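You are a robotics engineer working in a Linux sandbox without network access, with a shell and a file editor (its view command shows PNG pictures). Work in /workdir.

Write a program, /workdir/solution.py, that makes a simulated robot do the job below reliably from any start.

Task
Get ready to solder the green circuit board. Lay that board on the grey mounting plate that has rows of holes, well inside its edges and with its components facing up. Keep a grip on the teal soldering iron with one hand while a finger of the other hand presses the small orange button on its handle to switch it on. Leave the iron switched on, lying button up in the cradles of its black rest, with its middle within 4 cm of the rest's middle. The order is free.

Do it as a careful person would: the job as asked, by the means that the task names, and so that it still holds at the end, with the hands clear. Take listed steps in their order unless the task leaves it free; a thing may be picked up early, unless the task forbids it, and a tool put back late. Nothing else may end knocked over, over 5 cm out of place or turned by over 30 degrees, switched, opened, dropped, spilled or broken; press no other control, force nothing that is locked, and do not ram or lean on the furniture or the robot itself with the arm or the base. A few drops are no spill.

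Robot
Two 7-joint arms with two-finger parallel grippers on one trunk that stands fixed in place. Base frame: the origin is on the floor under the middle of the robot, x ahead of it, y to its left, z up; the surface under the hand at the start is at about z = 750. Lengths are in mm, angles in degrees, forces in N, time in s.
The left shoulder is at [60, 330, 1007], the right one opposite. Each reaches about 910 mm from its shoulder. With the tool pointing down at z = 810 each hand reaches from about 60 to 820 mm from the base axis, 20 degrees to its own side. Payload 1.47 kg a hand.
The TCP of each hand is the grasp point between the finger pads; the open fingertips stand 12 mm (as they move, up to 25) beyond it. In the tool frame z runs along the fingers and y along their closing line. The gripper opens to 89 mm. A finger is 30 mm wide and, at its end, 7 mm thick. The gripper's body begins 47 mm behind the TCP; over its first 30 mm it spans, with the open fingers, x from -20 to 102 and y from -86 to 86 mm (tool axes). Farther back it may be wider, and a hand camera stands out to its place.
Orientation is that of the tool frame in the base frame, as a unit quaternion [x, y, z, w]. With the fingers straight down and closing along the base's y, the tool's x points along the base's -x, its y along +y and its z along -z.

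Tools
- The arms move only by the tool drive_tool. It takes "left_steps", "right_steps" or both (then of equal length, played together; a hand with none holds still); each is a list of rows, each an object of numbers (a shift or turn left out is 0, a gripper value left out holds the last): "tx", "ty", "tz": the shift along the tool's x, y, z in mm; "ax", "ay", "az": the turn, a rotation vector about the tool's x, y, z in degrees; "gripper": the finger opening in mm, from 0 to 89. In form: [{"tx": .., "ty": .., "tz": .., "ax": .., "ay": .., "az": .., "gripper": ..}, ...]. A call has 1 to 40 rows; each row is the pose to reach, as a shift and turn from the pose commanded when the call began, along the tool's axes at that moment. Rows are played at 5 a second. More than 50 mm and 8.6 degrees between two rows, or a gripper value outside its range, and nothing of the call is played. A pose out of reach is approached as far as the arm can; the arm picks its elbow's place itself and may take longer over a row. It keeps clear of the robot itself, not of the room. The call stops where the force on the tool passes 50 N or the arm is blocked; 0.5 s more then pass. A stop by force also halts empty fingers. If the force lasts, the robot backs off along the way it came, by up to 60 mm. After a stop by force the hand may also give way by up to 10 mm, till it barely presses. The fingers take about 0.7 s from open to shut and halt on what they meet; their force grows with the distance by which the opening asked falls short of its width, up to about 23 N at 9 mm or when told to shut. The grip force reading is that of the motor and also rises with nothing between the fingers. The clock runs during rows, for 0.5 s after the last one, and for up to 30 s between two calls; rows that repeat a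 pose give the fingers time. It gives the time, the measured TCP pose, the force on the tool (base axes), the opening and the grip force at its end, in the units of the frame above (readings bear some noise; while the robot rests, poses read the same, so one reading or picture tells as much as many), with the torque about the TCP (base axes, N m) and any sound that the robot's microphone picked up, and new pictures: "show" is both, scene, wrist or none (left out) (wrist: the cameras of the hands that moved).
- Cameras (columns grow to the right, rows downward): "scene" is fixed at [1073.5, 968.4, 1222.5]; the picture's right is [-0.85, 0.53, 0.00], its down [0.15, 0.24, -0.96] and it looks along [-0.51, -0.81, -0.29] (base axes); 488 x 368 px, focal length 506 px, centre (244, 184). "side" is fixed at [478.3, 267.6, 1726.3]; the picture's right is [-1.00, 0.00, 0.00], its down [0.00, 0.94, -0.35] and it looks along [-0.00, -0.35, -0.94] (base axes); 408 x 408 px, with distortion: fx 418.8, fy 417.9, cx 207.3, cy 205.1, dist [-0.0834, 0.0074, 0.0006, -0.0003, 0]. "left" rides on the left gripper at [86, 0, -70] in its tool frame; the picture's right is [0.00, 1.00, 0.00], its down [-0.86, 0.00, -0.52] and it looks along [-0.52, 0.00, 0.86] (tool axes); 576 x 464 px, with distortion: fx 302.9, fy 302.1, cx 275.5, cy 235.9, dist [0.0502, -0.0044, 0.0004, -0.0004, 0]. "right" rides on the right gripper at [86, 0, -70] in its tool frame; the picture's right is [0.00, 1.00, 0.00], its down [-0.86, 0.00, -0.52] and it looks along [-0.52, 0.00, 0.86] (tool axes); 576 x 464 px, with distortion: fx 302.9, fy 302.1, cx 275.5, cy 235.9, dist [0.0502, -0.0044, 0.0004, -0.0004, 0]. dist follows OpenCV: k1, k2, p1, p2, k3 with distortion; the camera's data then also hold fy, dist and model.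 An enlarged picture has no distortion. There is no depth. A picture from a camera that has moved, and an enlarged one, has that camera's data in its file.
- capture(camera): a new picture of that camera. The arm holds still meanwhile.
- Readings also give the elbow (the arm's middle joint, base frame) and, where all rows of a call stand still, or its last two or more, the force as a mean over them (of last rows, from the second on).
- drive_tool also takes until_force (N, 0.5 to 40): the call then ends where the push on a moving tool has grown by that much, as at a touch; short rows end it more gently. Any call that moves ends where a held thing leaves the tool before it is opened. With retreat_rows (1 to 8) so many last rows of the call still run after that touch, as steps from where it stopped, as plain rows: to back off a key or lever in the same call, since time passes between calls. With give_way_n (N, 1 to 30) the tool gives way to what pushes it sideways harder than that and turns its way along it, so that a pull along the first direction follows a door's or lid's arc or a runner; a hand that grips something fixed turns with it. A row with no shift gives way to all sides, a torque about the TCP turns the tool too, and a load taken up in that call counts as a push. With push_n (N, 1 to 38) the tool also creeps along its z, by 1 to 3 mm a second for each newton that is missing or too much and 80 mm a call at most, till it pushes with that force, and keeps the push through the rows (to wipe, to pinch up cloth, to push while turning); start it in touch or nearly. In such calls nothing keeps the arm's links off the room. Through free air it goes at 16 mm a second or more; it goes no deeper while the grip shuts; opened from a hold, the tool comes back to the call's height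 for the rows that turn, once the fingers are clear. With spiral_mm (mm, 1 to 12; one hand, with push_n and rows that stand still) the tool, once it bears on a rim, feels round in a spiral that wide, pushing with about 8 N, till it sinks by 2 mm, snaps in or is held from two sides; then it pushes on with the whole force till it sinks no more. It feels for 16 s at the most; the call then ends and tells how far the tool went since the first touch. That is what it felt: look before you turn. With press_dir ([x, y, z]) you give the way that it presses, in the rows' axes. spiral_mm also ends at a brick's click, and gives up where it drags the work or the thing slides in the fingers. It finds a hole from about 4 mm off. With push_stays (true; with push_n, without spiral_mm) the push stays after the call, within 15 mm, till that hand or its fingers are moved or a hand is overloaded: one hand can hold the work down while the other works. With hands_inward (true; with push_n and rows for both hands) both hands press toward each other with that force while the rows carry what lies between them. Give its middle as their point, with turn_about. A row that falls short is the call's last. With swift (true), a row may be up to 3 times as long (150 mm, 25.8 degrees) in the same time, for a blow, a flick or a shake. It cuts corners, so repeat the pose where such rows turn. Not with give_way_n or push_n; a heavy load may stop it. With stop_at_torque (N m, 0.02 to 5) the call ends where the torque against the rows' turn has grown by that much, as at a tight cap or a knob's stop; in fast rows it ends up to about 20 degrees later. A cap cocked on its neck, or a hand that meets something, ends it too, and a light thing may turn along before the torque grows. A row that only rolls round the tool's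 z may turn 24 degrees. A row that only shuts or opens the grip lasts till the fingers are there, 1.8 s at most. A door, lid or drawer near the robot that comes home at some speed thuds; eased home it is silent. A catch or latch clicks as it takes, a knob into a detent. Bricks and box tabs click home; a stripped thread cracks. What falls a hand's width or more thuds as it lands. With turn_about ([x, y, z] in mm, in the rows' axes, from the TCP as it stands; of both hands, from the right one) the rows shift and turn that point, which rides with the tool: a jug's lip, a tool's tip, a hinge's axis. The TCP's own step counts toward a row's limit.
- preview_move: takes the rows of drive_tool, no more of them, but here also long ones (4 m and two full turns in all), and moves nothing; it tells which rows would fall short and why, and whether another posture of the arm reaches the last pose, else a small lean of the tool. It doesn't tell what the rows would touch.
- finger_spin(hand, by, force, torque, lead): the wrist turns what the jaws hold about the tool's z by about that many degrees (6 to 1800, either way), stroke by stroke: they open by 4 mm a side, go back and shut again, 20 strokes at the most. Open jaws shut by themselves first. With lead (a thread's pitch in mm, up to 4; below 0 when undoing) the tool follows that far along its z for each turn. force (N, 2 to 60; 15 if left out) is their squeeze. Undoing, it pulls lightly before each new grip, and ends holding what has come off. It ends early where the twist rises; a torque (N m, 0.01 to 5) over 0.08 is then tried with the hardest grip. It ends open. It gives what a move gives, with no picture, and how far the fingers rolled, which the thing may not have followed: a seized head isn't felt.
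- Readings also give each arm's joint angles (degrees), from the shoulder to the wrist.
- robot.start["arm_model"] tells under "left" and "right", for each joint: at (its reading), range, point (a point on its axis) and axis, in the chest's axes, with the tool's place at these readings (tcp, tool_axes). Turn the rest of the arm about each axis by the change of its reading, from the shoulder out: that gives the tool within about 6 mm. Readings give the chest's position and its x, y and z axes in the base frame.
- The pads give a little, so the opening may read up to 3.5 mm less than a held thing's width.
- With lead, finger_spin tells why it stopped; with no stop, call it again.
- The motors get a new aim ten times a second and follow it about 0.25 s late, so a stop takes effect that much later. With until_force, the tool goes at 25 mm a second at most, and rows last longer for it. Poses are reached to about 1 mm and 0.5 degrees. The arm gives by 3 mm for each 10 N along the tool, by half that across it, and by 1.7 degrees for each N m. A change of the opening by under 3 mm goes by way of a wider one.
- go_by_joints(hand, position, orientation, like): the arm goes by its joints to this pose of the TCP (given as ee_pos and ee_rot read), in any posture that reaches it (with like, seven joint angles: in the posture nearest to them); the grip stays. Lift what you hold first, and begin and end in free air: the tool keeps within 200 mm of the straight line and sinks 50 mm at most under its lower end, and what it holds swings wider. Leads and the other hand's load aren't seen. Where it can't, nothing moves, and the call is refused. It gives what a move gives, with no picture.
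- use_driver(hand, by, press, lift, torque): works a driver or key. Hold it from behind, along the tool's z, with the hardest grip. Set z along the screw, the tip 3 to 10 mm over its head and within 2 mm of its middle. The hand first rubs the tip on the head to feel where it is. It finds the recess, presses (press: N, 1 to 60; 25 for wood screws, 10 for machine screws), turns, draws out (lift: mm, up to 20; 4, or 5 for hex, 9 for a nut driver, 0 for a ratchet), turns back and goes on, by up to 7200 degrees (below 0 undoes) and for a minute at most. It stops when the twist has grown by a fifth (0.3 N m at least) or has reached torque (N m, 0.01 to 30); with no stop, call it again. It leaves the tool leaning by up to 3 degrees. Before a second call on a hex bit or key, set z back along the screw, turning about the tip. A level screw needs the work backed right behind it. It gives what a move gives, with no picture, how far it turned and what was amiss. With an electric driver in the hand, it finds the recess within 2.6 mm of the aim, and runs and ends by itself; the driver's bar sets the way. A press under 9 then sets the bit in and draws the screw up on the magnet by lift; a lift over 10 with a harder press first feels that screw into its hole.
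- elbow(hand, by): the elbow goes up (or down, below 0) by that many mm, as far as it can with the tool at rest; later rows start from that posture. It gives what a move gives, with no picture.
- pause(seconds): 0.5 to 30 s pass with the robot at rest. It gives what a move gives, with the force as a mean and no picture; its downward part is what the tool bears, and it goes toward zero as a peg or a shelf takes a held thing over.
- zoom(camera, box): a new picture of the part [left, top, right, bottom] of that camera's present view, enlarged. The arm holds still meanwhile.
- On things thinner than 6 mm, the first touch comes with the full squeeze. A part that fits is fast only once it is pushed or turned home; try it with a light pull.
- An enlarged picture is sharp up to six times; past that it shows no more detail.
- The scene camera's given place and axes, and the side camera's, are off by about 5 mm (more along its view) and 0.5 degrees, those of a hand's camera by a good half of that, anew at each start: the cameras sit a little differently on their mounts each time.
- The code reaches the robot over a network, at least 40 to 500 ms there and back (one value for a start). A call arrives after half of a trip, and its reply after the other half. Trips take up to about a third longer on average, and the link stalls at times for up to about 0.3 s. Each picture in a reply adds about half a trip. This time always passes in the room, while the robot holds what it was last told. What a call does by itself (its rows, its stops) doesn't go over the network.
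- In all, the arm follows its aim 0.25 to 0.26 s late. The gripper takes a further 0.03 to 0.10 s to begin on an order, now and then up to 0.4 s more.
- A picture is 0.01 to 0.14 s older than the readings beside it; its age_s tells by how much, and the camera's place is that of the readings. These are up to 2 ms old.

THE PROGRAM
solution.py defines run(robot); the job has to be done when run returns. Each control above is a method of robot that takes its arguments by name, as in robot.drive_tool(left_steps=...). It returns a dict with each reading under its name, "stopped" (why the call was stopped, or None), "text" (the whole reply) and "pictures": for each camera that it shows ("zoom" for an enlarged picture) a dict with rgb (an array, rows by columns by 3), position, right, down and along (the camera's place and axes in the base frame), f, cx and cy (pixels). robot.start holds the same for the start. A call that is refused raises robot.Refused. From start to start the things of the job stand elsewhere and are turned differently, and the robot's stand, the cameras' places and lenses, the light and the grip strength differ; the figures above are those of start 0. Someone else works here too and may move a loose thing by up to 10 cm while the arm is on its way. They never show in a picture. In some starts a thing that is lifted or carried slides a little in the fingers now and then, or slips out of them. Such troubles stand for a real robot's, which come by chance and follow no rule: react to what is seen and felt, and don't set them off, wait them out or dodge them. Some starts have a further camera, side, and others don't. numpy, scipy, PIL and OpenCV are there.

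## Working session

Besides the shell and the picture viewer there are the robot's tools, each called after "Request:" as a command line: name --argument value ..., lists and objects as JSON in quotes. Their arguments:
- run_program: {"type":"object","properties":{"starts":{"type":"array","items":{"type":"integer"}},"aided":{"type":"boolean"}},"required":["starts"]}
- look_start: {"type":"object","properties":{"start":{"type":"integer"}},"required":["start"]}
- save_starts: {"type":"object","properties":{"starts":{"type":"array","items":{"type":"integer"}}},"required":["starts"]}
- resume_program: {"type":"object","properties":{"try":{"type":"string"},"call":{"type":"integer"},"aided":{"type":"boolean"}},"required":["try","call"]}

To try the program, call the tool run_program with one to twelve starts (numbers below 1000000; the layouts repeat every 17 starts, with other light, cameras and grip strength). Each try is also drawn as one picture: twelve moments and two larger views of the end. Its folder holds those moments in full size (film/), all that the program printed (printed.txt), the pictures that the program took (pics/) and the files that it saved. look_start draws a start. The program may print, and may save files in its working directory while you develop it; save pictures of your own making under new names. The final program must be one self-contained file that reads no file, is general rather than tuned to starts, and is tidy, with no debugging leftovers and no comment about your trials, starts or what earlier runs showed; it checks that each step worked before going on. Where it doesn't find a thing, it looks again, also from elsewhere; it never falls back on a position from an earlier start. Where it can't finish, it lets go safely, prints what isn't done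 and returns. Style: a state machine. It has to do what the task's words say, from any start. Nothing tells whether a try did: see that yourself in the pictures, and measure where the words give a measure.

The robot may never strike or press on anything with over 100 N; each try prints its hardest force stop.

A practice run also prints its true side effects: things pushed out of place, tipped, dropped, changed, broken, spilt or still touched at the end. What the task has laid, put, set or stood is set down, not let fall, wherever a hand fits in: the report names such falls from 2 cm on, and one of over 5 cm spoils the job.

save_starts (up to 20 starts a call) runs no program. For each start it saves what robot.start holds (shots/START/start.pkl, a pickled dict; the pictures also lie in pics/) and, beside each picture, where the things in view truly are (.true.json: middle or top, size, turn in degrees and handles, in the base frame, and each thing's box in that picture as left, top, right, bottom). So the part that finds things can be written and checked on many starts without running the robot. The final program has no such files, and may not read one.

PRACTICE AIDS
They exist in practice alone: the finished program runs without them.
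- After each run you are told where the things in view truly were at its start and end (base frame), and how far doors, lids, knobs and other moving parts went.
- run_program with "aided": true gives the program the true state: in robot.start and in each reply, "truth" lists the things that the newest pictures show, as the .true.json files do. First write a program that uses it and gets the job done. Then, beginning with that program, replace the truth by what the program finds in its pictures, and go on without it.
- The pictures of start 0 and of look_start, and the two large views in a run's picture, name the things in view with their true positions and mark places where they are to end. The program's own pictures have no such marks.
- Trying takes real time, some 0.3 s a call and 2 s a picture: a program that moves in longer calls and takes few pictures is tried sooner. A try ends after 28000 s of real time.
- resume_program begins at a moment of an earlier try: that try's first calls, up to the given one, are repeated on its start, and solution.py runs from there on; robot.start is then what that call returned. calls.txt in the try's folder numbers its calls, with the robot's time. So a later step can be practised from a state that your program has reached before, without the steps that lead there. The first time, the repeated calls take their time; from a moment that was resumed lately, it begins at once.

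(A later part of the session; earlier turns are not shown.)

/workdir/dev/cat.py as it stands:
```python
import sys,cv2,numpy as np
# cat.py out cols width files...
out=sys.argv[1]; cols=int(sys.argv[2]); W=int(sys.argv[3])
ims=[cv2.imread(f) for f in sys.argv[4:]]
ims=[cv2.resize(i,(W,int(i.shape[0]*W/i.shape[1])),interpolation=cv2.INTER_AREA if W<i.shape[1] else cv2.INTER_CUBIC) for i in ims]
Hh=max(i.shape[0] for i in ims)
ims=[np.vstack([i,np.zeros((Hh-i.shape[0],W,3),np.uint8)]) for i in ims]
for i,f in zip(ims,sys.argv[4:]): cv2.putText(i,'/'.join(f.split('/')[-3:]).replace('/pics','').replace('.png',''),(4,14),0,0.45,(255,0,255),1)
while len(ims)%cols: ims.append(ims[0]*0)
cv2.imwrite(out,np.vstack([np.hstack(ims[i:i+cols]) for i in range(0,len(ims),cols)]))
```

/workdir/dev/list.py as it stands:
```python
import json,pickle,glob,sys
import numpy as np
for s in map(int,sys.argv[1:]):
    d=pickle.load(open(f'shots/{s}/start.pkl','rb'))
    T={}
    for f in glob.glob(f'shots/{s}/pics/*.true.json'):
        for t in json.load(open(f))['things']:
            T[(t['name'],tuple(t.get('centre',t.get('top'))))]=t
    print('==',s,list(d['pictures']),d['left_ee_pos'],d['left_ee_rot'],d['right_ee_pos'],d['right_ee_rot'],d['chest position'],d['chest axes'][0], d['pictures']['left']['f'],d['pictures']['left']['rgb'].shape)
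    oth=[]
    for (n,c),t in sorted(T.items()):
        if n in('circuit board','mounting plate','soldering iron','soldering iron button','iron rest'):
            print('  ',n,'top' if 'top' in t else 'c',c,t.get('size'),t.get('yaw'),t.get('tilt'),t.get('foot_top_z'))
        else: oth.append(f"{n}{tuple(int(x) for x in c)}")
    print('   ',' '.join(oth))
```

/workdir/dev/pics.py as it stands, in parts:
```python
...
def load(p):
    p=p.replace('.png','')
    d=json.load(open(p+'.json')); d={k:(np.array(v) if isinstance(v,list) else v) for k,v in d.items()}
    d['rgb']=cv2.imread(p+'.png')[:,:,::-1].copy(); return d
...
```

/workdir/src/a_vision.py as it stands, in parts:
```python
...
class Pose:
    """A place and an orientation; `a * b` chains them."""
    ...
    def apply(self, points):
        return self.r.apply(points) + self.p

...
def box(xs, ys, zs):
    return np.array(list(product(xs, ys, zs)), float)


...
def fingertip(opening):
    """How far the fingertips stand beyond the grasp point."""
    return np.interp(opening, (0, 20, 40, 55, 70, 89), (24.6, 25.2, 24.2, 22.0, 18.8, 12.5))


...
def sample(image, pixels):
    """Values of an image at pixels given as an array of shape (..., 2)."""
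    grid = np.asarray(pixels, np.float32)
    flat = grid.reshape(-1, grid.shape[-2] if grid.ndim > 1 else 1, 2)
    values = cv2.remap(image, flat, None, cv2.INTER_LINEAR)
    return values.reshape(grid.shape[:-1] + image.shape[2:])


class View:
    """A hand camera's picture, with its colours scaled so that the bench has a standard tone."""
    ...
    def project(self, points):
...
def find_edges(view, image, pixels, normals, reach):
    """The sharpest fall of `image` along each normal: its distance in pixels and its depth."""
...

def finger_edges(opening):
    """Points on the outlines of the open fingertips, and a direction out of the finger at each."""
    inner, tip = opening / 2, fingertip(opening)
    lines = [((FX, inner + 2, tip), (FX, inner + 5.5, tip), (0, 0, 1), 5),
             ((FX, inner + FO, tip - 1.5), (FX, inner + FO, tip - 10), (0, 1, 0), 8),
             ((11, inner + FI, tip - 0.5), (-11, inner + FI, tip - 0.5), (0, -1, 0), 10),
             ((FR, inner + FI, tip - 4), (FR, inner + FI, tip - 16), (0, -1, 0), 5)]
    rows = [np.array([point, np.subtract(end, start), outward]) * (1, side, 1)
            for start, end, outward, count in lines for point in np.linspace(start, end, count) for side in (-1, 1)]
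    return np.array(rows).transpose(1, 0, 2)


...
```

```bash
cd /workdir; ls start0/pics shots/0 shots/0/pics runs/005_start0 runs/005_start0/pics | head -120; python3 dev/cat.py dev/v.png 2 700 start0/pics/000_scene.png start0/pics/000_side.png start0/pics/000_left.png start0/pics/000_right.png; python3 dev/list.py 0 1 2 3 4 5 6 7 8 9 10 11 12 13 14 15 16 | grep -v "^    " | cut -c1-200
```

```text
runs/005_start0:
calls.txt
film
film.png
pics
printed.txt
solution.py

runs/005_start0/pics:
000_left.json
000_left.png
000_right.json
000_right.png
000_scene.json
000_scene.png
000_side.json
000_side.png
070_right.json
070_right.png
074_left.json
074_left.png
075_left.json
075_left.png
077_left.json
077_left.png
078_scene.json
078_scene.png
079_zoom.json
079_zoom.png
095_right.json
095_right.png
096_left.json
096_left.png
097_left.json
097_left.png
098_right.json
098_right.png
102_right.json
102_right.png
131_right.json
131_right.png
133_right.json
133_right.png

shots/0:
pics
start.pkl

shots/0/pics:
000_left.json
000_left.png
000_left.true.json
000_right.json
000_right.png
000_right.true.json
000_scene.json
000_scene.png
000_scene.true.json
000_side.json
000_side.png
000_side.true.json

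start0/pics:
000_left.json
000_left.png
000_right.json
000_right.png
000_scene.json
000_scene.png
000_side.json
000_side.png
== 0 ['scene', 'right', 'left', 'side'] [453.2, 94.0, 1014.3] [0.0, 1.0, 0.0, 0.0] [495.4, -252.9, 1003.3] [0.0, 1.0, 0.0, 0.0] [-0.1, -0.1, 1007.0] [1.0, -0.0002, 0.0] 302.9 (464, 576, 3)
   circuit board c (438.0, 175.0, 760.0) [70.0, 50.0, 20.0] -90.0 0 [750.0, 770.0]
   iron rest top (608.0, -210.0, 770.0) [24.0, 120.0] -90.0 None None
   iron rest c (620.0, -210.0, 767.0) [60.0, 150.0, 34.0] -90.0 0 [750.0, 784.0]
   mounting plate c (726.0, 53.0, 758.0) [303.0, 207.0, 16.0] -90.0 0 [750.0, 766.0]
   mounting plate top (726.0, 53.0, 766.0) [264.0, 175.0] -90.0 None None
   soldering iron c (418.0, -267.0, 759.0) [18.0, 184.0, 18.0] 158.0 0 [750.0, 768.0]
   soldering iron button c (440.0, -212.0, 769.0) None None None None
== 1 ['scene', 'right', 'left', 'side'] [492.1, 322.5, 1044.5] [0.0, 1.0, 0.0, 0.0] [449.3, -110.9, 973.6] [0.0, 1.0, 0.0, 0.0] [-0.1, -0.0, 1007.0] [1.0, 0.0, 0.0] 302.9 (464, 576, 3)
   circuit board c (509.0, 345.0, 760.0) [70.0, 50.0, 20.0] -120.0 0 [750.0, 770.0]
   iron rest top (558.0, -110.0, 770.0) [24.0, 120.0] -90.0 None None
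   iron rest c (570.0, -110.0, 767.0) [60.0, 150.0, 34.0] -90.0 0 [750.0, 784.0]
   mounting plate c (676.0, 153.0, 758.0) [303.0, 207.0, 16.0] -90.0 0 [750.0, 766.0]
   mounting plate top (676.0, 153.0, 766.0) [264.0, 175.0] -90.0 None None
   soldering iron c (428.0, 107.0, 759.0) [18.0, 184.0, 18.0] 153.0 0 [750.0, 768.0]
   soldering iron button c (454.0, 160.0, 769.0) None None None None
== 2 ['scene', 'right', 'left', 'side'] [407.0, 219.9, 1069.8] [0.0, 1.0, 0.0, 0.0] [452.0, -99.2, 991.5] [0.0, 1.0, 0.0, 0.0] [-0.1, 0.1, 1007.0] [1.0, 0.0, 0.0] 302.9 (464, 576, 3)
   circuit board c (381.0, 352.0, 760.0) [70.0, 50.0, 20.0] -52.0 0 [750.0, 770.0]
   iron rest top (608.0, -160.0, 770.0) [24.0, 120.0] -90.0 None None
   iron rest c (620.0, -160.0, 767.0) [60.0, 150.0, 34.0] -90.0 0 [750.0, 784.0]
   mounting plate c (726.0, 103.0, 758.0) [303.0, 207.0, 16.0] -90.0 0 [750.0, 766.0]
   mounting plate top (726.0, 103.0, 766.0) [264.0, 175.0] -90.0 None None
   soldering iron c (396.0, 7.0, 759.0) [18.0, 184.0, 18.0] -165.0 0 [750.0, 768.0]
   soldering iron button c (381.0, 64.0, 769.0) None None None None
== 3 ['scene', 'right', 'left', 'side'] [464.7, 293.9, 993.8] [0.0, 1.0, 0.0, 0.0] [378.6, -100.2, 1069.7] [0.0, 1.0, 0.0, 0.0] [-0.1, -0.0, 1007.0] [1.0, -0.0002, 0.0] 302.9 (464, 576, 3)
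   circuit board c (472.0, 195.0, 760.0) [70.0, 50.0, 20.0] -26.0 0 [750.0, 770.0]
   iron rest top (608.0, -110.0, 770.0) [24.0, 120.0] -90.0 None None
   iron rest c (620.0, -110.0, 767.0) [60.0, 150.0, 34.0] -90.0 0 [750.0, 784.0]
   mounting plate c (726.0, 153.0, 758.0) [303.0, 207.0, 16.0] -90.0 0 [750.0, 766.0]
   mounting plate top (726.0, 153.0, 766.0) [264.0, 175.0] -90.0 None None
   soldering iron c (424.0, 24.0, 759.0) [18.0, 184.0, 18.0] -20.0 0 [750.0, 768.0]
   soldering iron button c (403.0, -32.0, 769.0) None None None None
== 4 ['scene', 'right', 'left', 'side'] [421.0, 192.1, 1060.5] [0.0, 1.0, 0.0, 0.0] [430.3, -170.4, 1065.6] [0.001, 1.0, 0.0, 0.001] [0.2, 0.0, 1007.1] [1.0, -0.0002, 0.0] 302.9 (464, 576, 3)
   circuit board c (423.0, 299.0, 760.0) [70.0, 50.0, 20.0] 108.0 0 [750.0, 770.0]
   iron rest top (658.0, -160.0, 770.0) [24.0, 120.0] -90.0 None None
   iron rest c (670.0, -160.0, 767.0) [60.0, 150.0, 34.0] -90.0 0 [750.0, 784.0]
   mounting plate top (776.0, 103.0, 766.0) [264.0, 175.0] -90.0 None None
   soldering iron c (553.0, 7.0, 759.0) [18.0, 184.0, 18.0] -61.0 0 [750.0, 768.0]
   soldering iron button c (501.0, -21.0, 769.0) None None None None
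== 5 ['scene', 'right', 'left', 'side'] [408.2, 344.3, 1049.2] [0.0, 1.0, 0.0, 0.001] [450.7, -106.3, 1031.7] [0.0, 1.0, 0.0, 0.0] [-0.0, 0.0, 1007.0] [1.0, 0.0, 0.0] 302.9 (464, 576, 3)
   circuit board c (504.0, 350.0, 760.0) [70.0, 50.0, 20.0] -173.0 0 [750.0, 770.0]
   iron rest top (608.0, -110.0, 770.0) [24.0, 120.0] -90.0 None None
   iron rest c (620.0, -110.0, 767.0) [60.0, 150.0, 34.0] -90.0 0 [750.0, 784.0]
   mounting plate top (726.0, 153.0, 766.0) [264.0, 175.0] -90.0 None None
   soldering iron c (534.0, 170.0, 759.0) [18.0, 184.0, 18.0] 9.0 0 [750.0, 768.0]
   soldering iron button c (543.0, 111.0, 769.0) None None None None
== 6 ['scene', 'right', 'left', 'side'] [408.2, 218.4, 1069.7] [0.0, 1.0, 0.0, 0.0] [463.5, -171.8, 1004.9] [0.001, 1.0, 0.0, 0.0] [-0.1, 0.0, 1007.0] [1.0, -0.0002, 0.0] 302.9 (464, 576, 3)
   circuit board c (495.0, 310.0, 760.0) [70.0, 50.0, 20.0] -62.0 0 [750.0, 770.0]
   iron rest top (608.0, -110.0, 770.0) [24.0, 120.0] -90.0 None None
   iron rest c (620.0, -110.0, 767.0) [60.0, 150.0, 34.0] -90.0 0 [750.0, 784.0]
   mounting plate top (726.0, 153.0, 766.0) [264.0, 175.0] -90.0 None None
   soldering iron c (501.0, -14.0, 759.0) [18.0, 184.0, 18.0] 116.0 0 [750.0, 768.0]
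   soldering iron button c (554.0, 12.0, 769.0) None None None None
== 7 ['scene', 'right', 'left', 'side'] [426.4, 180.0, 1029.8] [0.0, 1.0, 0.0, 0.0] [430.7, -169.4, 1065.8] [0.001, 1.0, 0.0, 0.001] [-0.2, -0.2, 1007.0] [1.0, -0.0002, 0.0] 302.9 (464, 576, 3)
   circuit board c (429.0, 254.0, 760.0) [70.0, 50.0, 20.0] -136.0 0 [750.0, 770.0]
   iron rest top (658.0, -210.0, 770.0) [24.0, 120.0] -90.0 None None
   iron rest c (670.0, -210.0, 767.0) [60.0, 150.0, 34.0] -90.0 0 [750.0, 784.0]
   mounting plate top (776.0, 53.0, 766.0) [264.0, 175.0] -90.0 None None
   soldering iron c (453.0, 24.0, 759.0) [18.0, 184.0, 18.0] 10.0 0 [750.0, 768.0]
   soldering iron button c (463.0, -35.0, 769.0) None None None None
== 8 ['scene', 'right', 'left', 'side'] [456.0, 279.0, 1026.9] [0.0, 1.0, 0.0, 0.0] [446.7, -121.1, 1049.6] [0.0, 1.0, 0.0, 0.0] [-0.0, -0.1, 1006.9] [1.0, 0.0, 0.0] 302.9 (464, 576, 3)
   circuit board c (469.0, 340.0, 760.0) [70.0, 50.0, 20.0] 144.0 0 [750.0, 770.0]
   iron rest top (558.0, -160.0, 770.0) [24.0, 120.0] -90.0 None None
   iron rest c (570.0, -160.0, 767.0) [60.0, 150.0, 34.0] -90.0 0 [750.0, 784.0]
   mounting plate c (676.0, 103.0, 758.0) [303.0, 207.0, 16.0] -90.0 0 [750.0, 766.0]
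   mounting plate top (676.0, 103.0, 766.0) [264.0, 175.0] -90.0 None None
   soldering iron c (384.0, 102.0, 759.0) [18.0, 184.0, 18.0] -77.0 0 [750.0, 768.0]
   soldering iron button c (327.0, 89.0, 769.0) None None None None
== 9 ['scene', 'right', 'left', 'side'] [439.0, 146.5, 1028.7] [0.0, 1.0, 0.0, 0.0] [481.1, -294.8, 972.0] [0.0, 1.0, 0.0, 0.0] [-0.1, 0.0, 1007.0] [1.0, -0.0002, 0.0] 302.9 (464, 576, 3)
   circuit board c (487.0, -18.0, 760.0) [70.0, 50.0, 20.0] 159.0 0 [750.0, 770.0]
   iron rest top (608.0, -160.0, 770.0) [24.0, 120.0] -90.0 None None
   iron rest c (620.0, -160.0, 767.0) [60.0, 150.0, 34.0] -90.0 0 [750.0, 784.0]
   mounting plate top (726.0, 103.0, 766.0) [264.0, 175.0] -90.0 None None
   soldering iron c (398.0, -180.0, 759.0) [18.0, 184.0, 18.0] -146.0 0 [750.0, 768.0]
   soldering iron button c (365.0, -130.0, 769.0) None None None None
== 10 ['scene', 'right', 'left', 'side'] [392.2, 246.1, 1069.7] [0.0, 1.0, 0.0, 0.0] [443.0, -133.8, 1020.5] [0.0, 1.0, 0.0, 0.0] [0.2, -0.1, 1006.9] [1.0, -0.0002, 0.0] 302.9 (464, 576, 3)
   circuit board c (462.0, 331.0, 760.0) [70.0, 50.0, 20.0] 172.0 0 [750.0, 770.0]
   iron rest top (608.0, -160.0, 770.0) [24.0, 120.0] -90.0 None None
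   iron rest c (620.0, -160.0, 767.0) [60.0, 150.0, 34.0] -90.0 0 [750.0, 784.0]
   mounting plate top (726.0, 103.0, 766.0) [264.0, 175.0] -90.0 None None
   soldering iron c (406.0, 49.0, 759.0) [18.0, 184.0, 18.0] -108.0 0 [750.0, 768.0]
   soldering iron button c (349.0, 66.0, 769.0) None None None None
== 11 ['scene', 'right', 'left', 'side'] [489.1, 319.4, 1009.2] [0.0, 1.0, 0.0, 0.001] [453.2, -94.0, 1034.9] [0.0, 1.0, 0.0, 0.0] [0.1, 0.0, 1006.9] [1.0, 0.0, 0.0] 302.9 (464, 576, 3)
   circuit board c (601.0, 76.0, 760.0) [70.0, 50.0, 20.0] -132.0 0 [750.0, 770.0]
   iron rest top (658.0, -110.0, 770.0) [24.0, 120.0] -90.0 None None
   iron rest c (670.0, -110.0, 767.0) [60.0, 150.0, 34.0] -90.0 0 [750.0, 784.0]
   mounting plate c (776.0, 153.0, 758.0) [303.0, 207.0, 16.0] -90.0 0 [750.0, 766.0]
   mounting plate top (776.0, 153.0, 766.0) [264.0, 175.0] -90.0 None None
   soldering iron c (491.0, 213.0, 759.0) [18.0, 184.0, 18.0] 17.0 0 [750.0, 768.0]
   soldering iron button c (508.0, 156.0, 769.0) None None None None
== 12 ['scene', 'right', 'left', 'side'] [382.5, 260.4, 1070.0] [0.0, 1.0, 0.0, 0.0] [569.3, -206.6, 961.0] [0.0, 1.0, 0.0, 0.0] [0.0, -0.0, 1007.0] [1.0, -0.0002, 0.0] 302.9 (464, 576, 3)
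   circuit board c (572.0, 456.0, 760.0) [70.0, 50.0, 20.0] 132.0 0 [750.0, 770.0]
   iron rest top (658.0, -110.0, 770.0) [24.0, 120.0] -90.0 None None
   iron rest c (670.0, -110.0, 767.0) [60.0, 150.0, 34.0] -90.0 0 [750.0, 784.0]
   mounting plate top (776.0, 153.0, 766.0) [264.0, 175.0] -90.0 None None
   soldering iron c (469.0, -96.0, 759.0) [18.0, 184.0, 18.0] -136.0 0 [750.0, 768.0]
   soldering iron button c (428.0, -53.0, 769.0) None None None None
== 13 ['scene', 'right', 'left', 'side'] [375.3, 111.7, 1066.4] [0.0, 1.0, 0.0, 0.0] [418.5, -198.0, 1050.3] [0.001, 1.0, 0.0, 0.001] [0.0, -0.2, 1007.1] [1.0, -0.0002, 0.0] 302.9 (464, 576, 3)
   circuit board c (404.0, 76.0, 760.0) [70.0, 50.0, 20.0] -174.0 0 [750.0, 770.0]
   iron rest top (608.0, -210.0, 770.0) [24.0, 120.0] -90.0 None None
   iron rest c (620.0, -210.0, 767.0) [60.0, 150.0, 34.0] -90.0 0 [750.0, 784.0]
   mounting plate top (726.0, 53.0, 766.0) [264.0, 175.0] -90.0 None None
   soldering iron c (518.0, -33.0, 759.0) [18.0, 184.0, 18.0] 158.0 0 [750.0, 768.0]
   soldering iron button c (540.0, 22.0, 769.0) None None None None
== 14 ['scene', 'right', 'left', 'side'] [461.5, 268.6, 963.8] [0.0, 1.0, 0.0, 0.0] [436.3, -154.4, 1023.1] [0.0, 1.0, 0.0, 0.0] [0.0, -0.1, 1006.9] [1.0, -0.0002, 0.0] 302.9 (464, 576, 3)
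   circuit board c (430.0, 263.0, 760.0) [70.0, 50.0, 20.0] 35.0 0 [750.0, 770.0]
   iron rest top (558.0, -160.0, 770.0) [24.0, 120.0] -90.0 None None
   iron rest c (570.0, -160.0, 767.0) [60.0, 150.0, 34.0] -90.0 0 [750.0, 784.0]
   mounting plate c (676.0, 103.0, 758.0) [303.0, 207.0, 16.0] -90.0 0 [750.0, 766.0]
   mounting plate top (676.0, 103.0, 766.0) [264.0, 175.0] -90.0 None None
   soldering iron c (358.0, -6.0, 759.0) [18.0, 184.0, 18.0] -26.0 0 [750.0, 768.0]
   soldering iron button c (332.0, -60.0, 769.0) None None None None
== 15 ['scene', 'right', 'left', 'side'] [486.5, 416.9, 1016.0] [0.0, 1.0, 0.0, 0.0] [450.5, -105.9, 1017.3] [0.0, 1.0, 0.0, 0.0] [0.1, 0.1, 1007.0] [1.0, 0.0, 0.0] 302.9 (464, 576, 3)
   circuit board c (410.0, 388.0, 760.0) [70.0, 50.0, 20.0] -179.0 0 [750.0, 770.0]
   iron rest top (608.0, -110.0, 770.0) [24.0, 120.0] -90.0 None None
   iron rest c (620.0, -110.0, 767.0) [60.0, 150.0, 34.0] -90.0 0 [750.0, 784.0]
   mounting plate top (726.0, 153.0, 766.0) [264.0, 175.0] -90.0 None None
   soldering iron c (415.0, 113.0, 759.0) [18.0, 184.0, 18.0] 33.0 0 [750.0, 768.0]
   soldering iron button c (448.0, 63.0, 769.0) None None None None
== 16 ['scene', 'right', 'left', 'side'] [427.2, 177.7, 1002.8] [0.0, 1.0, 0.0, 0.0] [561.2, -291.5, 992.3] [0.001, 1.0, 0.0, 0.001] [0.1, 0.0, 1006.9] [1.0, -0.0002, 0.0] 302.9 (464, 576, 3)
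   circuit board c (501.0, 337.0, 760.0) [70.0, 50.0, 20.0] 133.0 0 [750.0, 770.0]
   iron rest top (658.0, -160.0, 770.0) [24.0, 120.0] -90.0 None None
   iron rest c (670.0, -160.0, 767.0) [60.0, 150.0, 34.0] -90.0 0 [750.0, 784.0]
   mounting plate top (776.0, 103.0, 766.0) [264.0, 175.0] -90.0 None None
   soldering iron c (486.0, -135.0, 759.0) [18.0, 184.0, 18.0] -60.0 0 [750.0, 768.0]
```

View /workdir/dev/v.png

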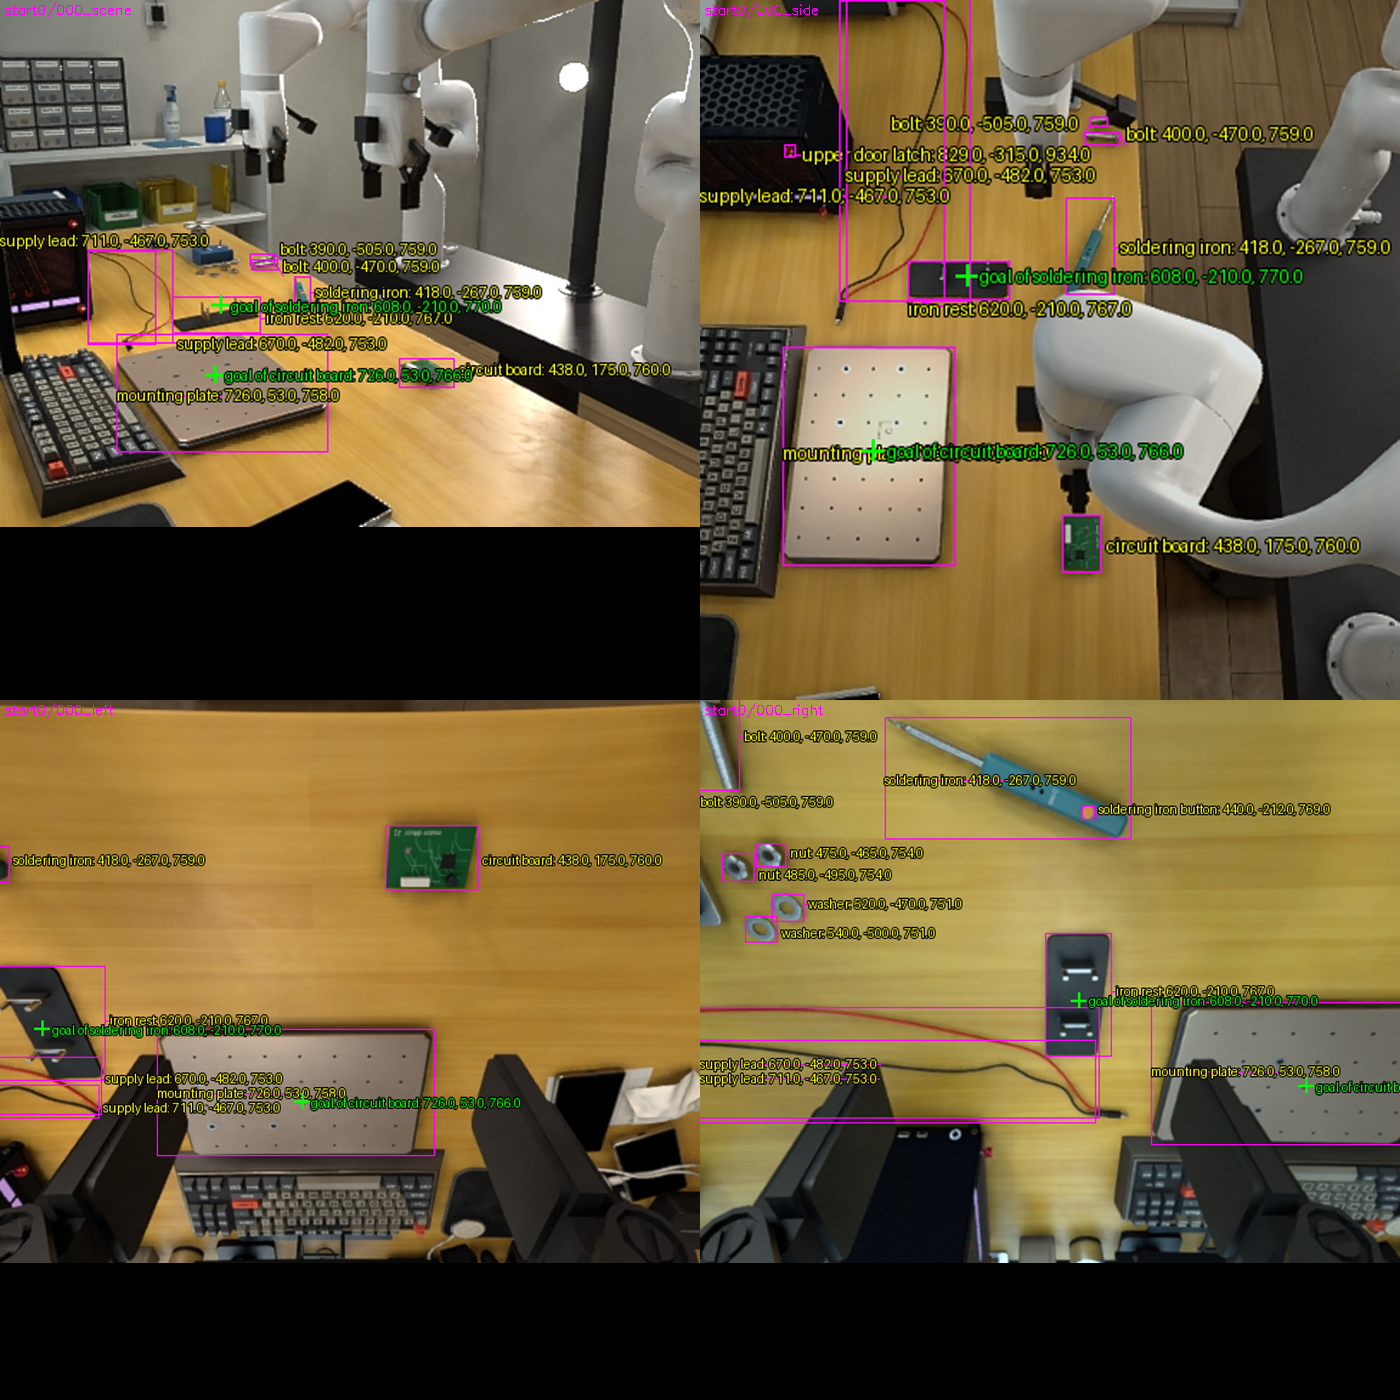

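```bash
cd /workdir; python3 - <<'E'
import re
s=open('src/a_vision.py').read()
i=s.index('def finger_edges')
s=s[:i]+'''def edge_normals(view, points, along, outward):
    """Pixels of points on an outline, with the unit normals that lead out of it."""
    pixels = view.project(points)
    normals = (view.project(points + 0.05 * along) - pixels)[:, ::-1] * (1, -1)
    normals /= np.maximum(np.linalg.norm(normals, axis=1, keepdims=True), 1e-9)
    side = np.sum(normals * (view.project(points + outward) - pixels), axis=1)
    return pixels, normals * np.where(side < 0, -1, 1)[:, None]


def finger_edges(opening):
    """Points on the outlines of the open fingertips, each with its line's direction and a way outward."""
    inner, tip = opening / 2, fingertip(opening)
    lines = [((14.8, inner + 2.3, tip), (14.8, inner + 5, tip), (0, 0, 1), 5),
             ((14.8, inner + 7.3, tip - 1.5), (14.8, inner + 7.3, tip - 10), (0, 1, 0), 8),
             ((11, inner - 0.2, tip), (-10, inner - 0.2, tip), (0, -1, 0), 10),
             ((-14.4, inner - 0.2, tip - 5), (-14.4, inner - 0.2, tip - 16), (0, -1, 0), 5)]
    rows = [np.array([point, np.subtract(end, start), outward]) * (1, side, 1)
            for start, end, outward, count in lines for point in np.linspace(start, end, count) for side in (-1, 1)]
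    return np.array(rows).transpose(1, 0, 2)


def measure_mount(view):
    """How far the camera sits from where the view assumes it (tool axes), and a weight for that."""
    points, along, outward = (view.tool.r.apply(part) for part in finger_edges(view.opening))
    points = points + view.tool.p
    darkness = -np.sqrt(view.brightness + 0.02)
    normals = edge_normals(view, points, along, outward)[1]

    def seen_at(error):
        return view.project(points - np.asarray(error)[..., None, :] @ view.axes)

    errors = box(np.arange(-7, 7.1), np.arange(-7, 7.1), np.arange(-12, 12.1, 2))
    pixels = seen_at(errors)
    contrast = sample(darkness, pixels - 2 * normals) - sample(darkness, pixels + 2 * normals)
    error = errors[np.argmax(np.clip(contrast, -0.1, 0.3).sum(axis=1))]
    for reach in (4, 2):
        pixels = seen_at(error)
        distance, depth = find_edges(view, darkness, pixels, normals, reach)
        edges, good = pixels + normals * distance[:, None], depth > 0.1
        if good.sum() < 20:
            return np.zeros(3), 0.0
        fit = least_squares(lambda e: np.sum((seen_at(e) - edges) * normals, axis=1)[good],
                            error, loss="cauchy", f_scale=0.5)
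        error = fit.x
    share = np.sum(np.abs(fit.fun) < 1.0) / len(points)
    return view.tool.r.inv().apply(error @ view.axes), max(0.0, share - 0.6)
'''
s=s.replace("(24.6, 25.2, 24.2, 22.0, 18.8, 12.5)","(24.0, 24.6, 23.6, 21.4, 18.3, 11.8)")
open('src/a_vision.py','w').write(s)
E
cat > dev/f3.py <<'E'
import sys,pickle,time; sys.path.insert(0,'src')
from a_vision import *
E=[]
for s in range(17):
    d=pickle.load(open(f'shots/{s}/start.pkl','rb'))
    for h in ('left','right'):
        t=time.time()
        v=View(d['pictures'][h],Pose(d[h+'_ee_pos'],Rotation.from_quat(d[h+'_ee_rot'])),d[h+'_grip_width'],np.zeros(3))
        e,w=measure_mount(v); print(s,h,e.round(1),round(w,2),round(time.time()-t,2),end=' | ')
        if w>0.1: E.append(e)
    print()
print(np.mean(E,0),np.std(E,0))
E
python3 dev/f3.py; python3 dev/cat.py dev/v.png 3 576 runs/005_start0/pics/{070_right,075_left,098_right,102_right,131_right,133_right}.png
```

```text
0 left [-2.7  1.4  3. ] 0.38 0.26 | 0 right [1.9 1.  1.4] 0.24 0.08 | 
1 left [-0.7  1.4 -0.3] 0.1 0.05 | 1 right [-2.1  0.8  3.1] 0.31 0.06 | 
2 left [-0.8  3.9 -0.3] 0.29 0.05 | 2 right [0.4 0.4 3. ] 0.31 0.06 | 
3 left [ 4.6 -2.3 -5.3] 0.35 0.07 | 3 right [0.4 0.6 3.4] 0.26 0.06 | 
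4 left [ 0.1 -0.2  1.1] 0.38 0.06 | 4 right [-4.8  2.7  1.7] 0.33 0.06 | 
5 left [-0.2  1.2 -2.6] 0.22 0.06 | 5 right [-3.7  0.2  3.6] 0.24 0.06 | 
6 left [-2.9  2.   1.5] 0.33 0.05 | 6 right [ 0.7  1.2 -3. ] 0.29 0.05 | 
7 left [-2.  -2.2  5.1] 0.24 0.05 | 7 right [-4.7  1.8  5.9] 0.19 0.05 | 
8 left [ 3.9  0.1 -1.8] 0.1 0.06 | 8 right [3.  0.5 1.4] 0.15 0.05 | 
9 left [-0.  -0.8 -1.9] 0.38 0.06 | 9 right [2.  1.  4.2] 0.4 0.05 | 
10 left [-1.9  2.2 -0.3] 0.24 0.05 | 10 right [-0.7  0.4 -2.6] 0.31 0.07 | 
11 left [-2.7  0.9  6.3] 0.2 0.05 | 11 right [0.  0.2 1.4] 0.2 0.06 | 
12 left [-2.1 -0.6 -0.3] 0.31 0.06 | 12 right [-3.1 -3.2  6.5] 0.33 0.06 | 
13 left [-3.   0.6  0.6] 0.4 0.06 | 13 right [-3.7 -0.8  4.3] 0.31 0.07 | 
14 left [ 1.9 -0.7  0.1] 0.06 0.06 | 14 right [-0.7 -1.4  1. ] 0.26 0.05 | 
15 left [-1.5  1.5  0.3] 0.33 0.06 | 15 right [-7.1  3.1  7.4] 0.28 0.06 | 
16 left [-0.2 -4.1  1. ] 0.38 0.06 | 16 right [-3.6  1.9  5.8] 0.36 0.06 | 
[-1.32857428  0.45114306  1.82419917] [2.4206938  1.74681632 3.03565974]
```

View /workdir/dev/v.png

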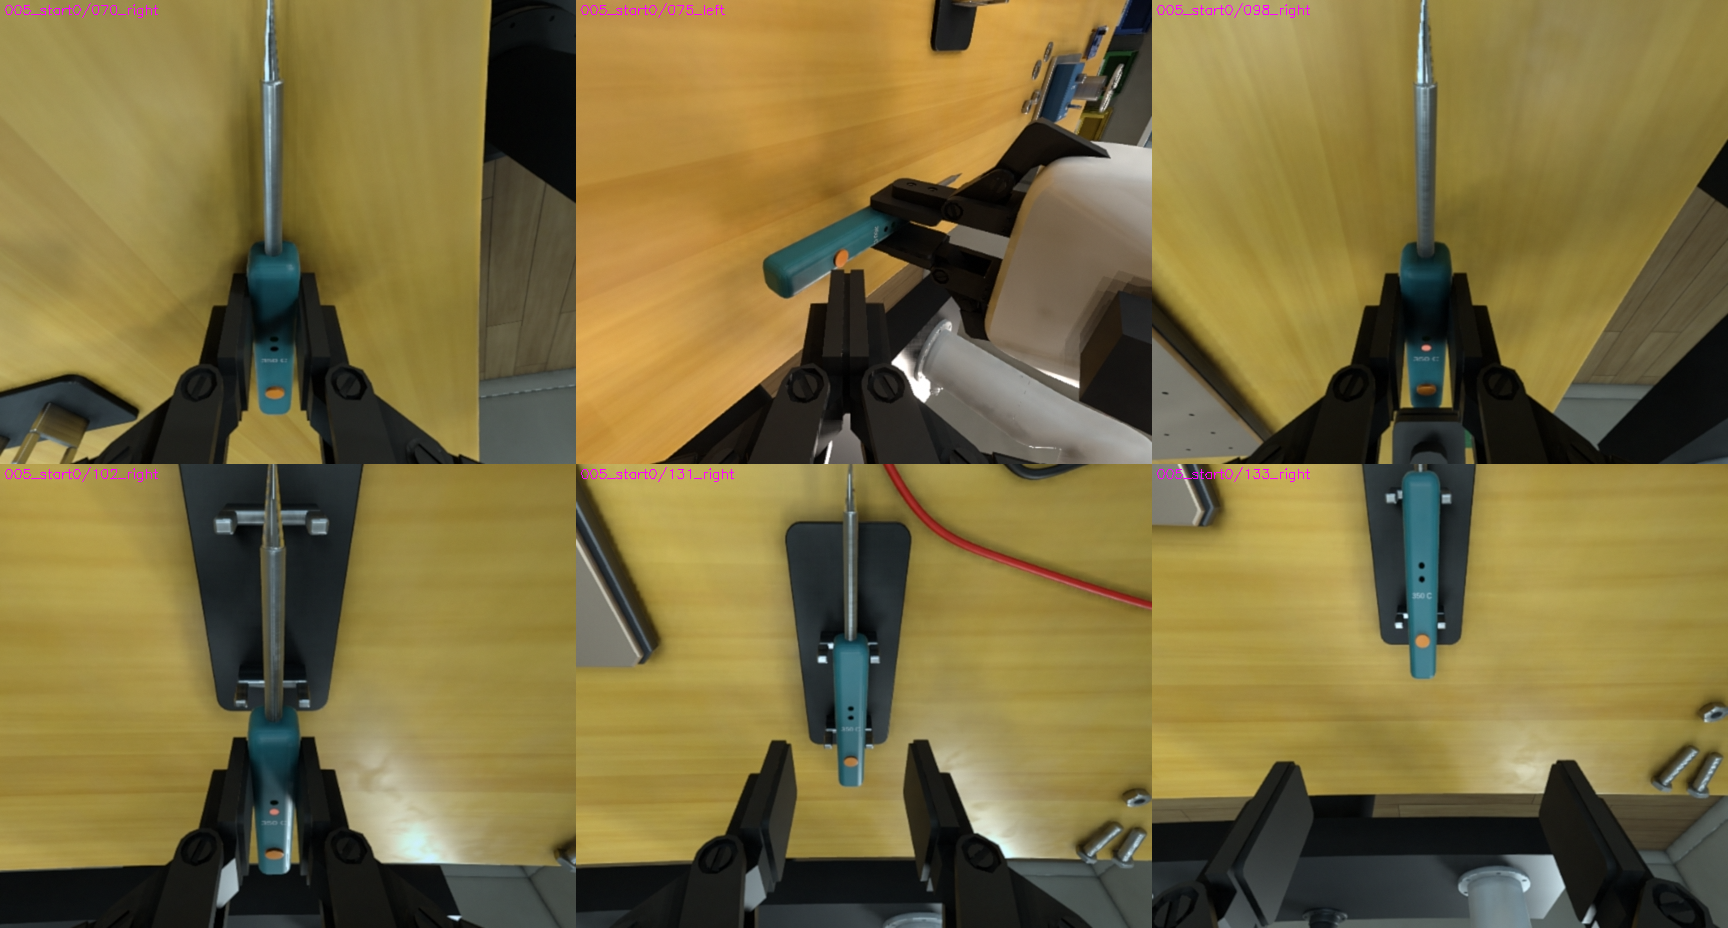

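```bash
cd /workdir; sed -n 1,8p runs/005_start0/printed.txt | cut -c1-400; python3 - <<'E'
import pickle,json
d=pickle.load(open('shots/0/start.pkl','rb'))
print([k for k in d]); print(d['arm_model']['right']); print({k:v for k,v in d['pictures']['left'].items() if k!='rgb'})
E
head -30 runs/009_start0/calls.txt | cut -c1-200; cat solution.py | tail -30
```

```text
left [400 400 950] -> [399.4, 399.7, 951.7] 0.3 None [-11.4, -22.9, -0.2, 142.0, 0.0, 61.1, -11.4] [-0.8, -0.3, -0.6] 0.0 17.6
right [ 450 -300  900] -> [450.3, -299.5, 899.5] 0.3 None [41.6, -11.9, -36.3, 138.9, -8.9, 51.3, 11.4] [-0.1, 0.2, 0.0] 88.8 0.0
0.2 [[0.0, 0.0, 0.2], [-1.0, 0.7, 0.2], [-0.4, -0.9, 0.4], [-0.4, -0.8, 1.2], [0.1, 0.0, 1.3], [0.0, 0.0, 1.0], [1.0, -0.3, 1.3], [1.0, -0.3, 1.1], [1.0, -0.3, 1.3], [-0.2, 0.3, 1.1]]
0.5 [[0.1, -0.1, -0.6], [0.2, -0.1, -1.0], [0.2, -0.1, -0.5], [0.9, 0.9, -1.1], [0.8, 0.7, -1.4], [0.7, 0.8, -1.1], [0.1, 0.1, -1.5], [0.2, -0.2, -1.0], [1.0, -0.6, -0.4], [1.0, -0.6, -0.8]]
1 [[-0.8, 0.5, 0.9], [-0.7, 0.8, 1.0], [-0.9, -0.3, 0.8], [-0.4, 0.6, 0.7], [-0.5, 0.6, 0.7], [-0.5, 0.7, 1.1], [-0.5, 0.6, 0.8], [-0.6, 0.8, 1.2], [-0.6, 0.6, 0.9], [0.1, 0.2, 1.1]]
3 [[0.3, -0.1, -0.3], [-0.3, -0.9, -1.3], [-1.0, -0.3, -1.3], [-1.1, -0.4, -1.4], [-1.0, -0.3, -2.0], [-0.6, -0.4, -0.9], [-0.2, -0.4, -1.5], [-1.2, 0.2, -1.2], [-0.9, 0.4, -1.2], [-0.8, 0.2, -1.2]]
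10 [[0.2, 0.4, 1.1], [-0.3, -0.6, 0.9], [-1.0, -0.2, 0.2], [-0.5, -0.5, 0.4], [-1.7, 0.3, -0.7], [0.8, 0.1, -0.5], [0.0, 0.5, 0.3], [0.1, 0.8, 0.6], [-1.0, 0.3, -0.5], [-0.1, -0.5, -0.9]]
right [ 420.1 -261.9  808.8] -> [420.2, -260.9, 810.9] 0.4 None [33.0, -4.9, -24.8, 153.0, 11.2, 27.9, 110.7] [-0.6, 0.5, -0.4] 45.0 0.1
['stopped', 'text', 'time', 'left_ee_pos', 'left_ee_rot', 'left_wrist_force', 'left_wrist_torque', 'left_grip_width', 'left_gripper_force', 'left_joint angles', 'left_elbow', 'right_ee_pos', 'right_ee_rot', 'right_wrist_force', 'right_wrist_torque', 'right_grip_width', 'right_gripper_force', 'right_joint angles', 'right_elbow', 'chest position', 'chest axes', 'pictures', 'arm_model']
{'at': [74.62, -13.62, -59.53, 117.76, -12.49, 69.69, -159.78], 'range': [[-175.0, 175.0], [-116.0, 118.0], [-175.0, 175.0], [-3.0, 181.0], [-175.0, 175.0], [-95.0, 178.0], [-175.0, 175.0]], 'point': [[60.0, -330.0, 0.0], [60.0, -330.0, 0.0], [41.7, -396.5, 284.8], [92.2, -383.6, 291.0], [424.1, -279.3, 243.2], [424.1, -279.3, 243.2], [495.4, -253.1, 146.2]], 'axis': [[0.0, 0.0, 1.0], [-0.9642, 0.2652, 0.0], [-0.0625, -0.2271, 0.9719], [-0.2667, 0.9422, 0.203], [0.8802, 0.3239, -0.347], [-0.3454, 0.9385, 0.0001], [0.0001, 0.0001, -1.0]], 'slides': [False, False, False, False, False, False, False], 'tcp': [495.4, -253.0, -3.6], 'tool_axes': [[-1.0, 0.0003, -0.0001], [0.0003, 1.0, 0.0001], [0.0001, 0.0001, -1.0]]}
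{'position': array([ 367. ,   94.5, 1083.3]), 'right': array([ 1.2e-03,  1.0e+00, -8.0e-04]), 'down': array([ 8.567e-01, -6.000e-04,  5.158e-01]), 'along': array([ 0.5158, -0.0014, -0.8567]), 'f': 302.9, 'cx': 275.5, 'cy': 235.9, 'fy': 302.1, 'dist': array([ 0.0502, -0.0044,  0.0004, -0.0004,  0.    ]), 'model': 'radial', 'age_s': 0.076}
1 4.6 s drive_tool
2 6.0 s drive_tool
3 10.7 s drive_tool
4 12.5 s drive_tool
5 13.7 s drive_tool
6 14.9 s drive_tool
7 16.1 s drive_tool
8 17.3 s drive_tool
9 18.6 s drive_tool
10 19.8 s drive_tool
11 21.0 s drive_tool
12 22.2 s drive_tool
13 23.4 s drive_tool
14 24.6 s drive_tool
15 25.8 s drive_tool
16 27.0 s drive_tool
17 28.2 s drive_tool
18 29.5 s drive_tool
19 30.7 s drive_tool
20 31.9 s drive_tool
21 33.1 s drive_tool
22 34.3 s drive_tool
23 35.5 s drive_tool
24 36.8 s drive_tool
25 38.0 s drive_tool
26 39.2 s drive_tool
27 40.4 s drive_tool
28 41.6 s drive_tool
29 42.8 s drive_tool
30 44.0 s drive_tool
    h.go('right',G,R,0,hold=4,show='wrist')
    p,R=h.pose('right'); bl=R.inv().apply(I-u(yaw)*59.5+Z*20-p); print('button in tool',bl)
    h.go('right',G+Z*38,R,step=10,hold=1)
    W=np.array([460,-80,817.]); yaw=-90
    h.go('right',W,down(yaw,L),step=20,hold=2)
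    p,R=h.pose('right'); btn=p+R.apply(bl)
    Rp=down(yaw+90,0,-48)
    edge=np.array([0,-6,24]); T=btn-Rp.apply(edge)
    h.go('left',T+Z*40-u(yaw)*60,Rp,hold=2,show='wrist')
    h.go('left',T+Z*15-u(yaw)*20,Rp,step=10,hold=2,show='wrist')
    h.go('left',T+Z*6,Rp,step=5,hold=2,show='wrist')
    h.z('scene',btn+Z*60,60)
    for i in range(14):
        r=h.go('left',T+Z*(2-i*0.7),Rp,hold=3)
        if 0: print(r['right_wrist_torque'],r['right_ee_pos'],[l for l in r['text'].split('\n') if 'sound' in l or 'click' in l or 'mean' in l])
        if abs(r['left_mean force'][2])>6: break
    robot.capture(camera='right'); robot.capture(camera='left')
    h.go('left',T+Z*8-u(yaw)*5,Rp,step=5,hold=2,show='wrist'); robot.capture(camera='right')
    h.go('left',T+Z*60-u(yaw)*100,Rp,hold=2)
    h.go('left',[400,400,950],down(0),hold=1)
    R=down(0,L); C=np.array(rs['top']); G=C+u(0)*9+Z*4-R.apply([0,0,25])
    h.go('right',G+Z*24-u(0)*60,R,step=20,hold=2,show='wrist')
    for dy in (-3,-2.5,-2,-1.5,-1,1,1.5,2,2.5,3,0)*2:
        h.go('right',G+Z*18+u(90)*dy,R,step=10,hold=2)
        r=h.go('right',G-Z*3+u(90)*dy,R,step=1.2,until_force=2)
        im=robot.capture(camera='right')['pictures']['right']['rgb'][335:358,266:284]; print(dy,r['time'],r['right_ee_pos'],'lamp',im[...,0].max(),int((im[...,0]>170).sum()))
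    p,R=h.pose('right')
    h.go('right',p,R,45,hold=3)
    h.go('right',p+Z*60,R,hold=1,show='wrist')
    h.go('right',p+Z*100-u(0)*60,R,89,hold=1,show='wrist')
```

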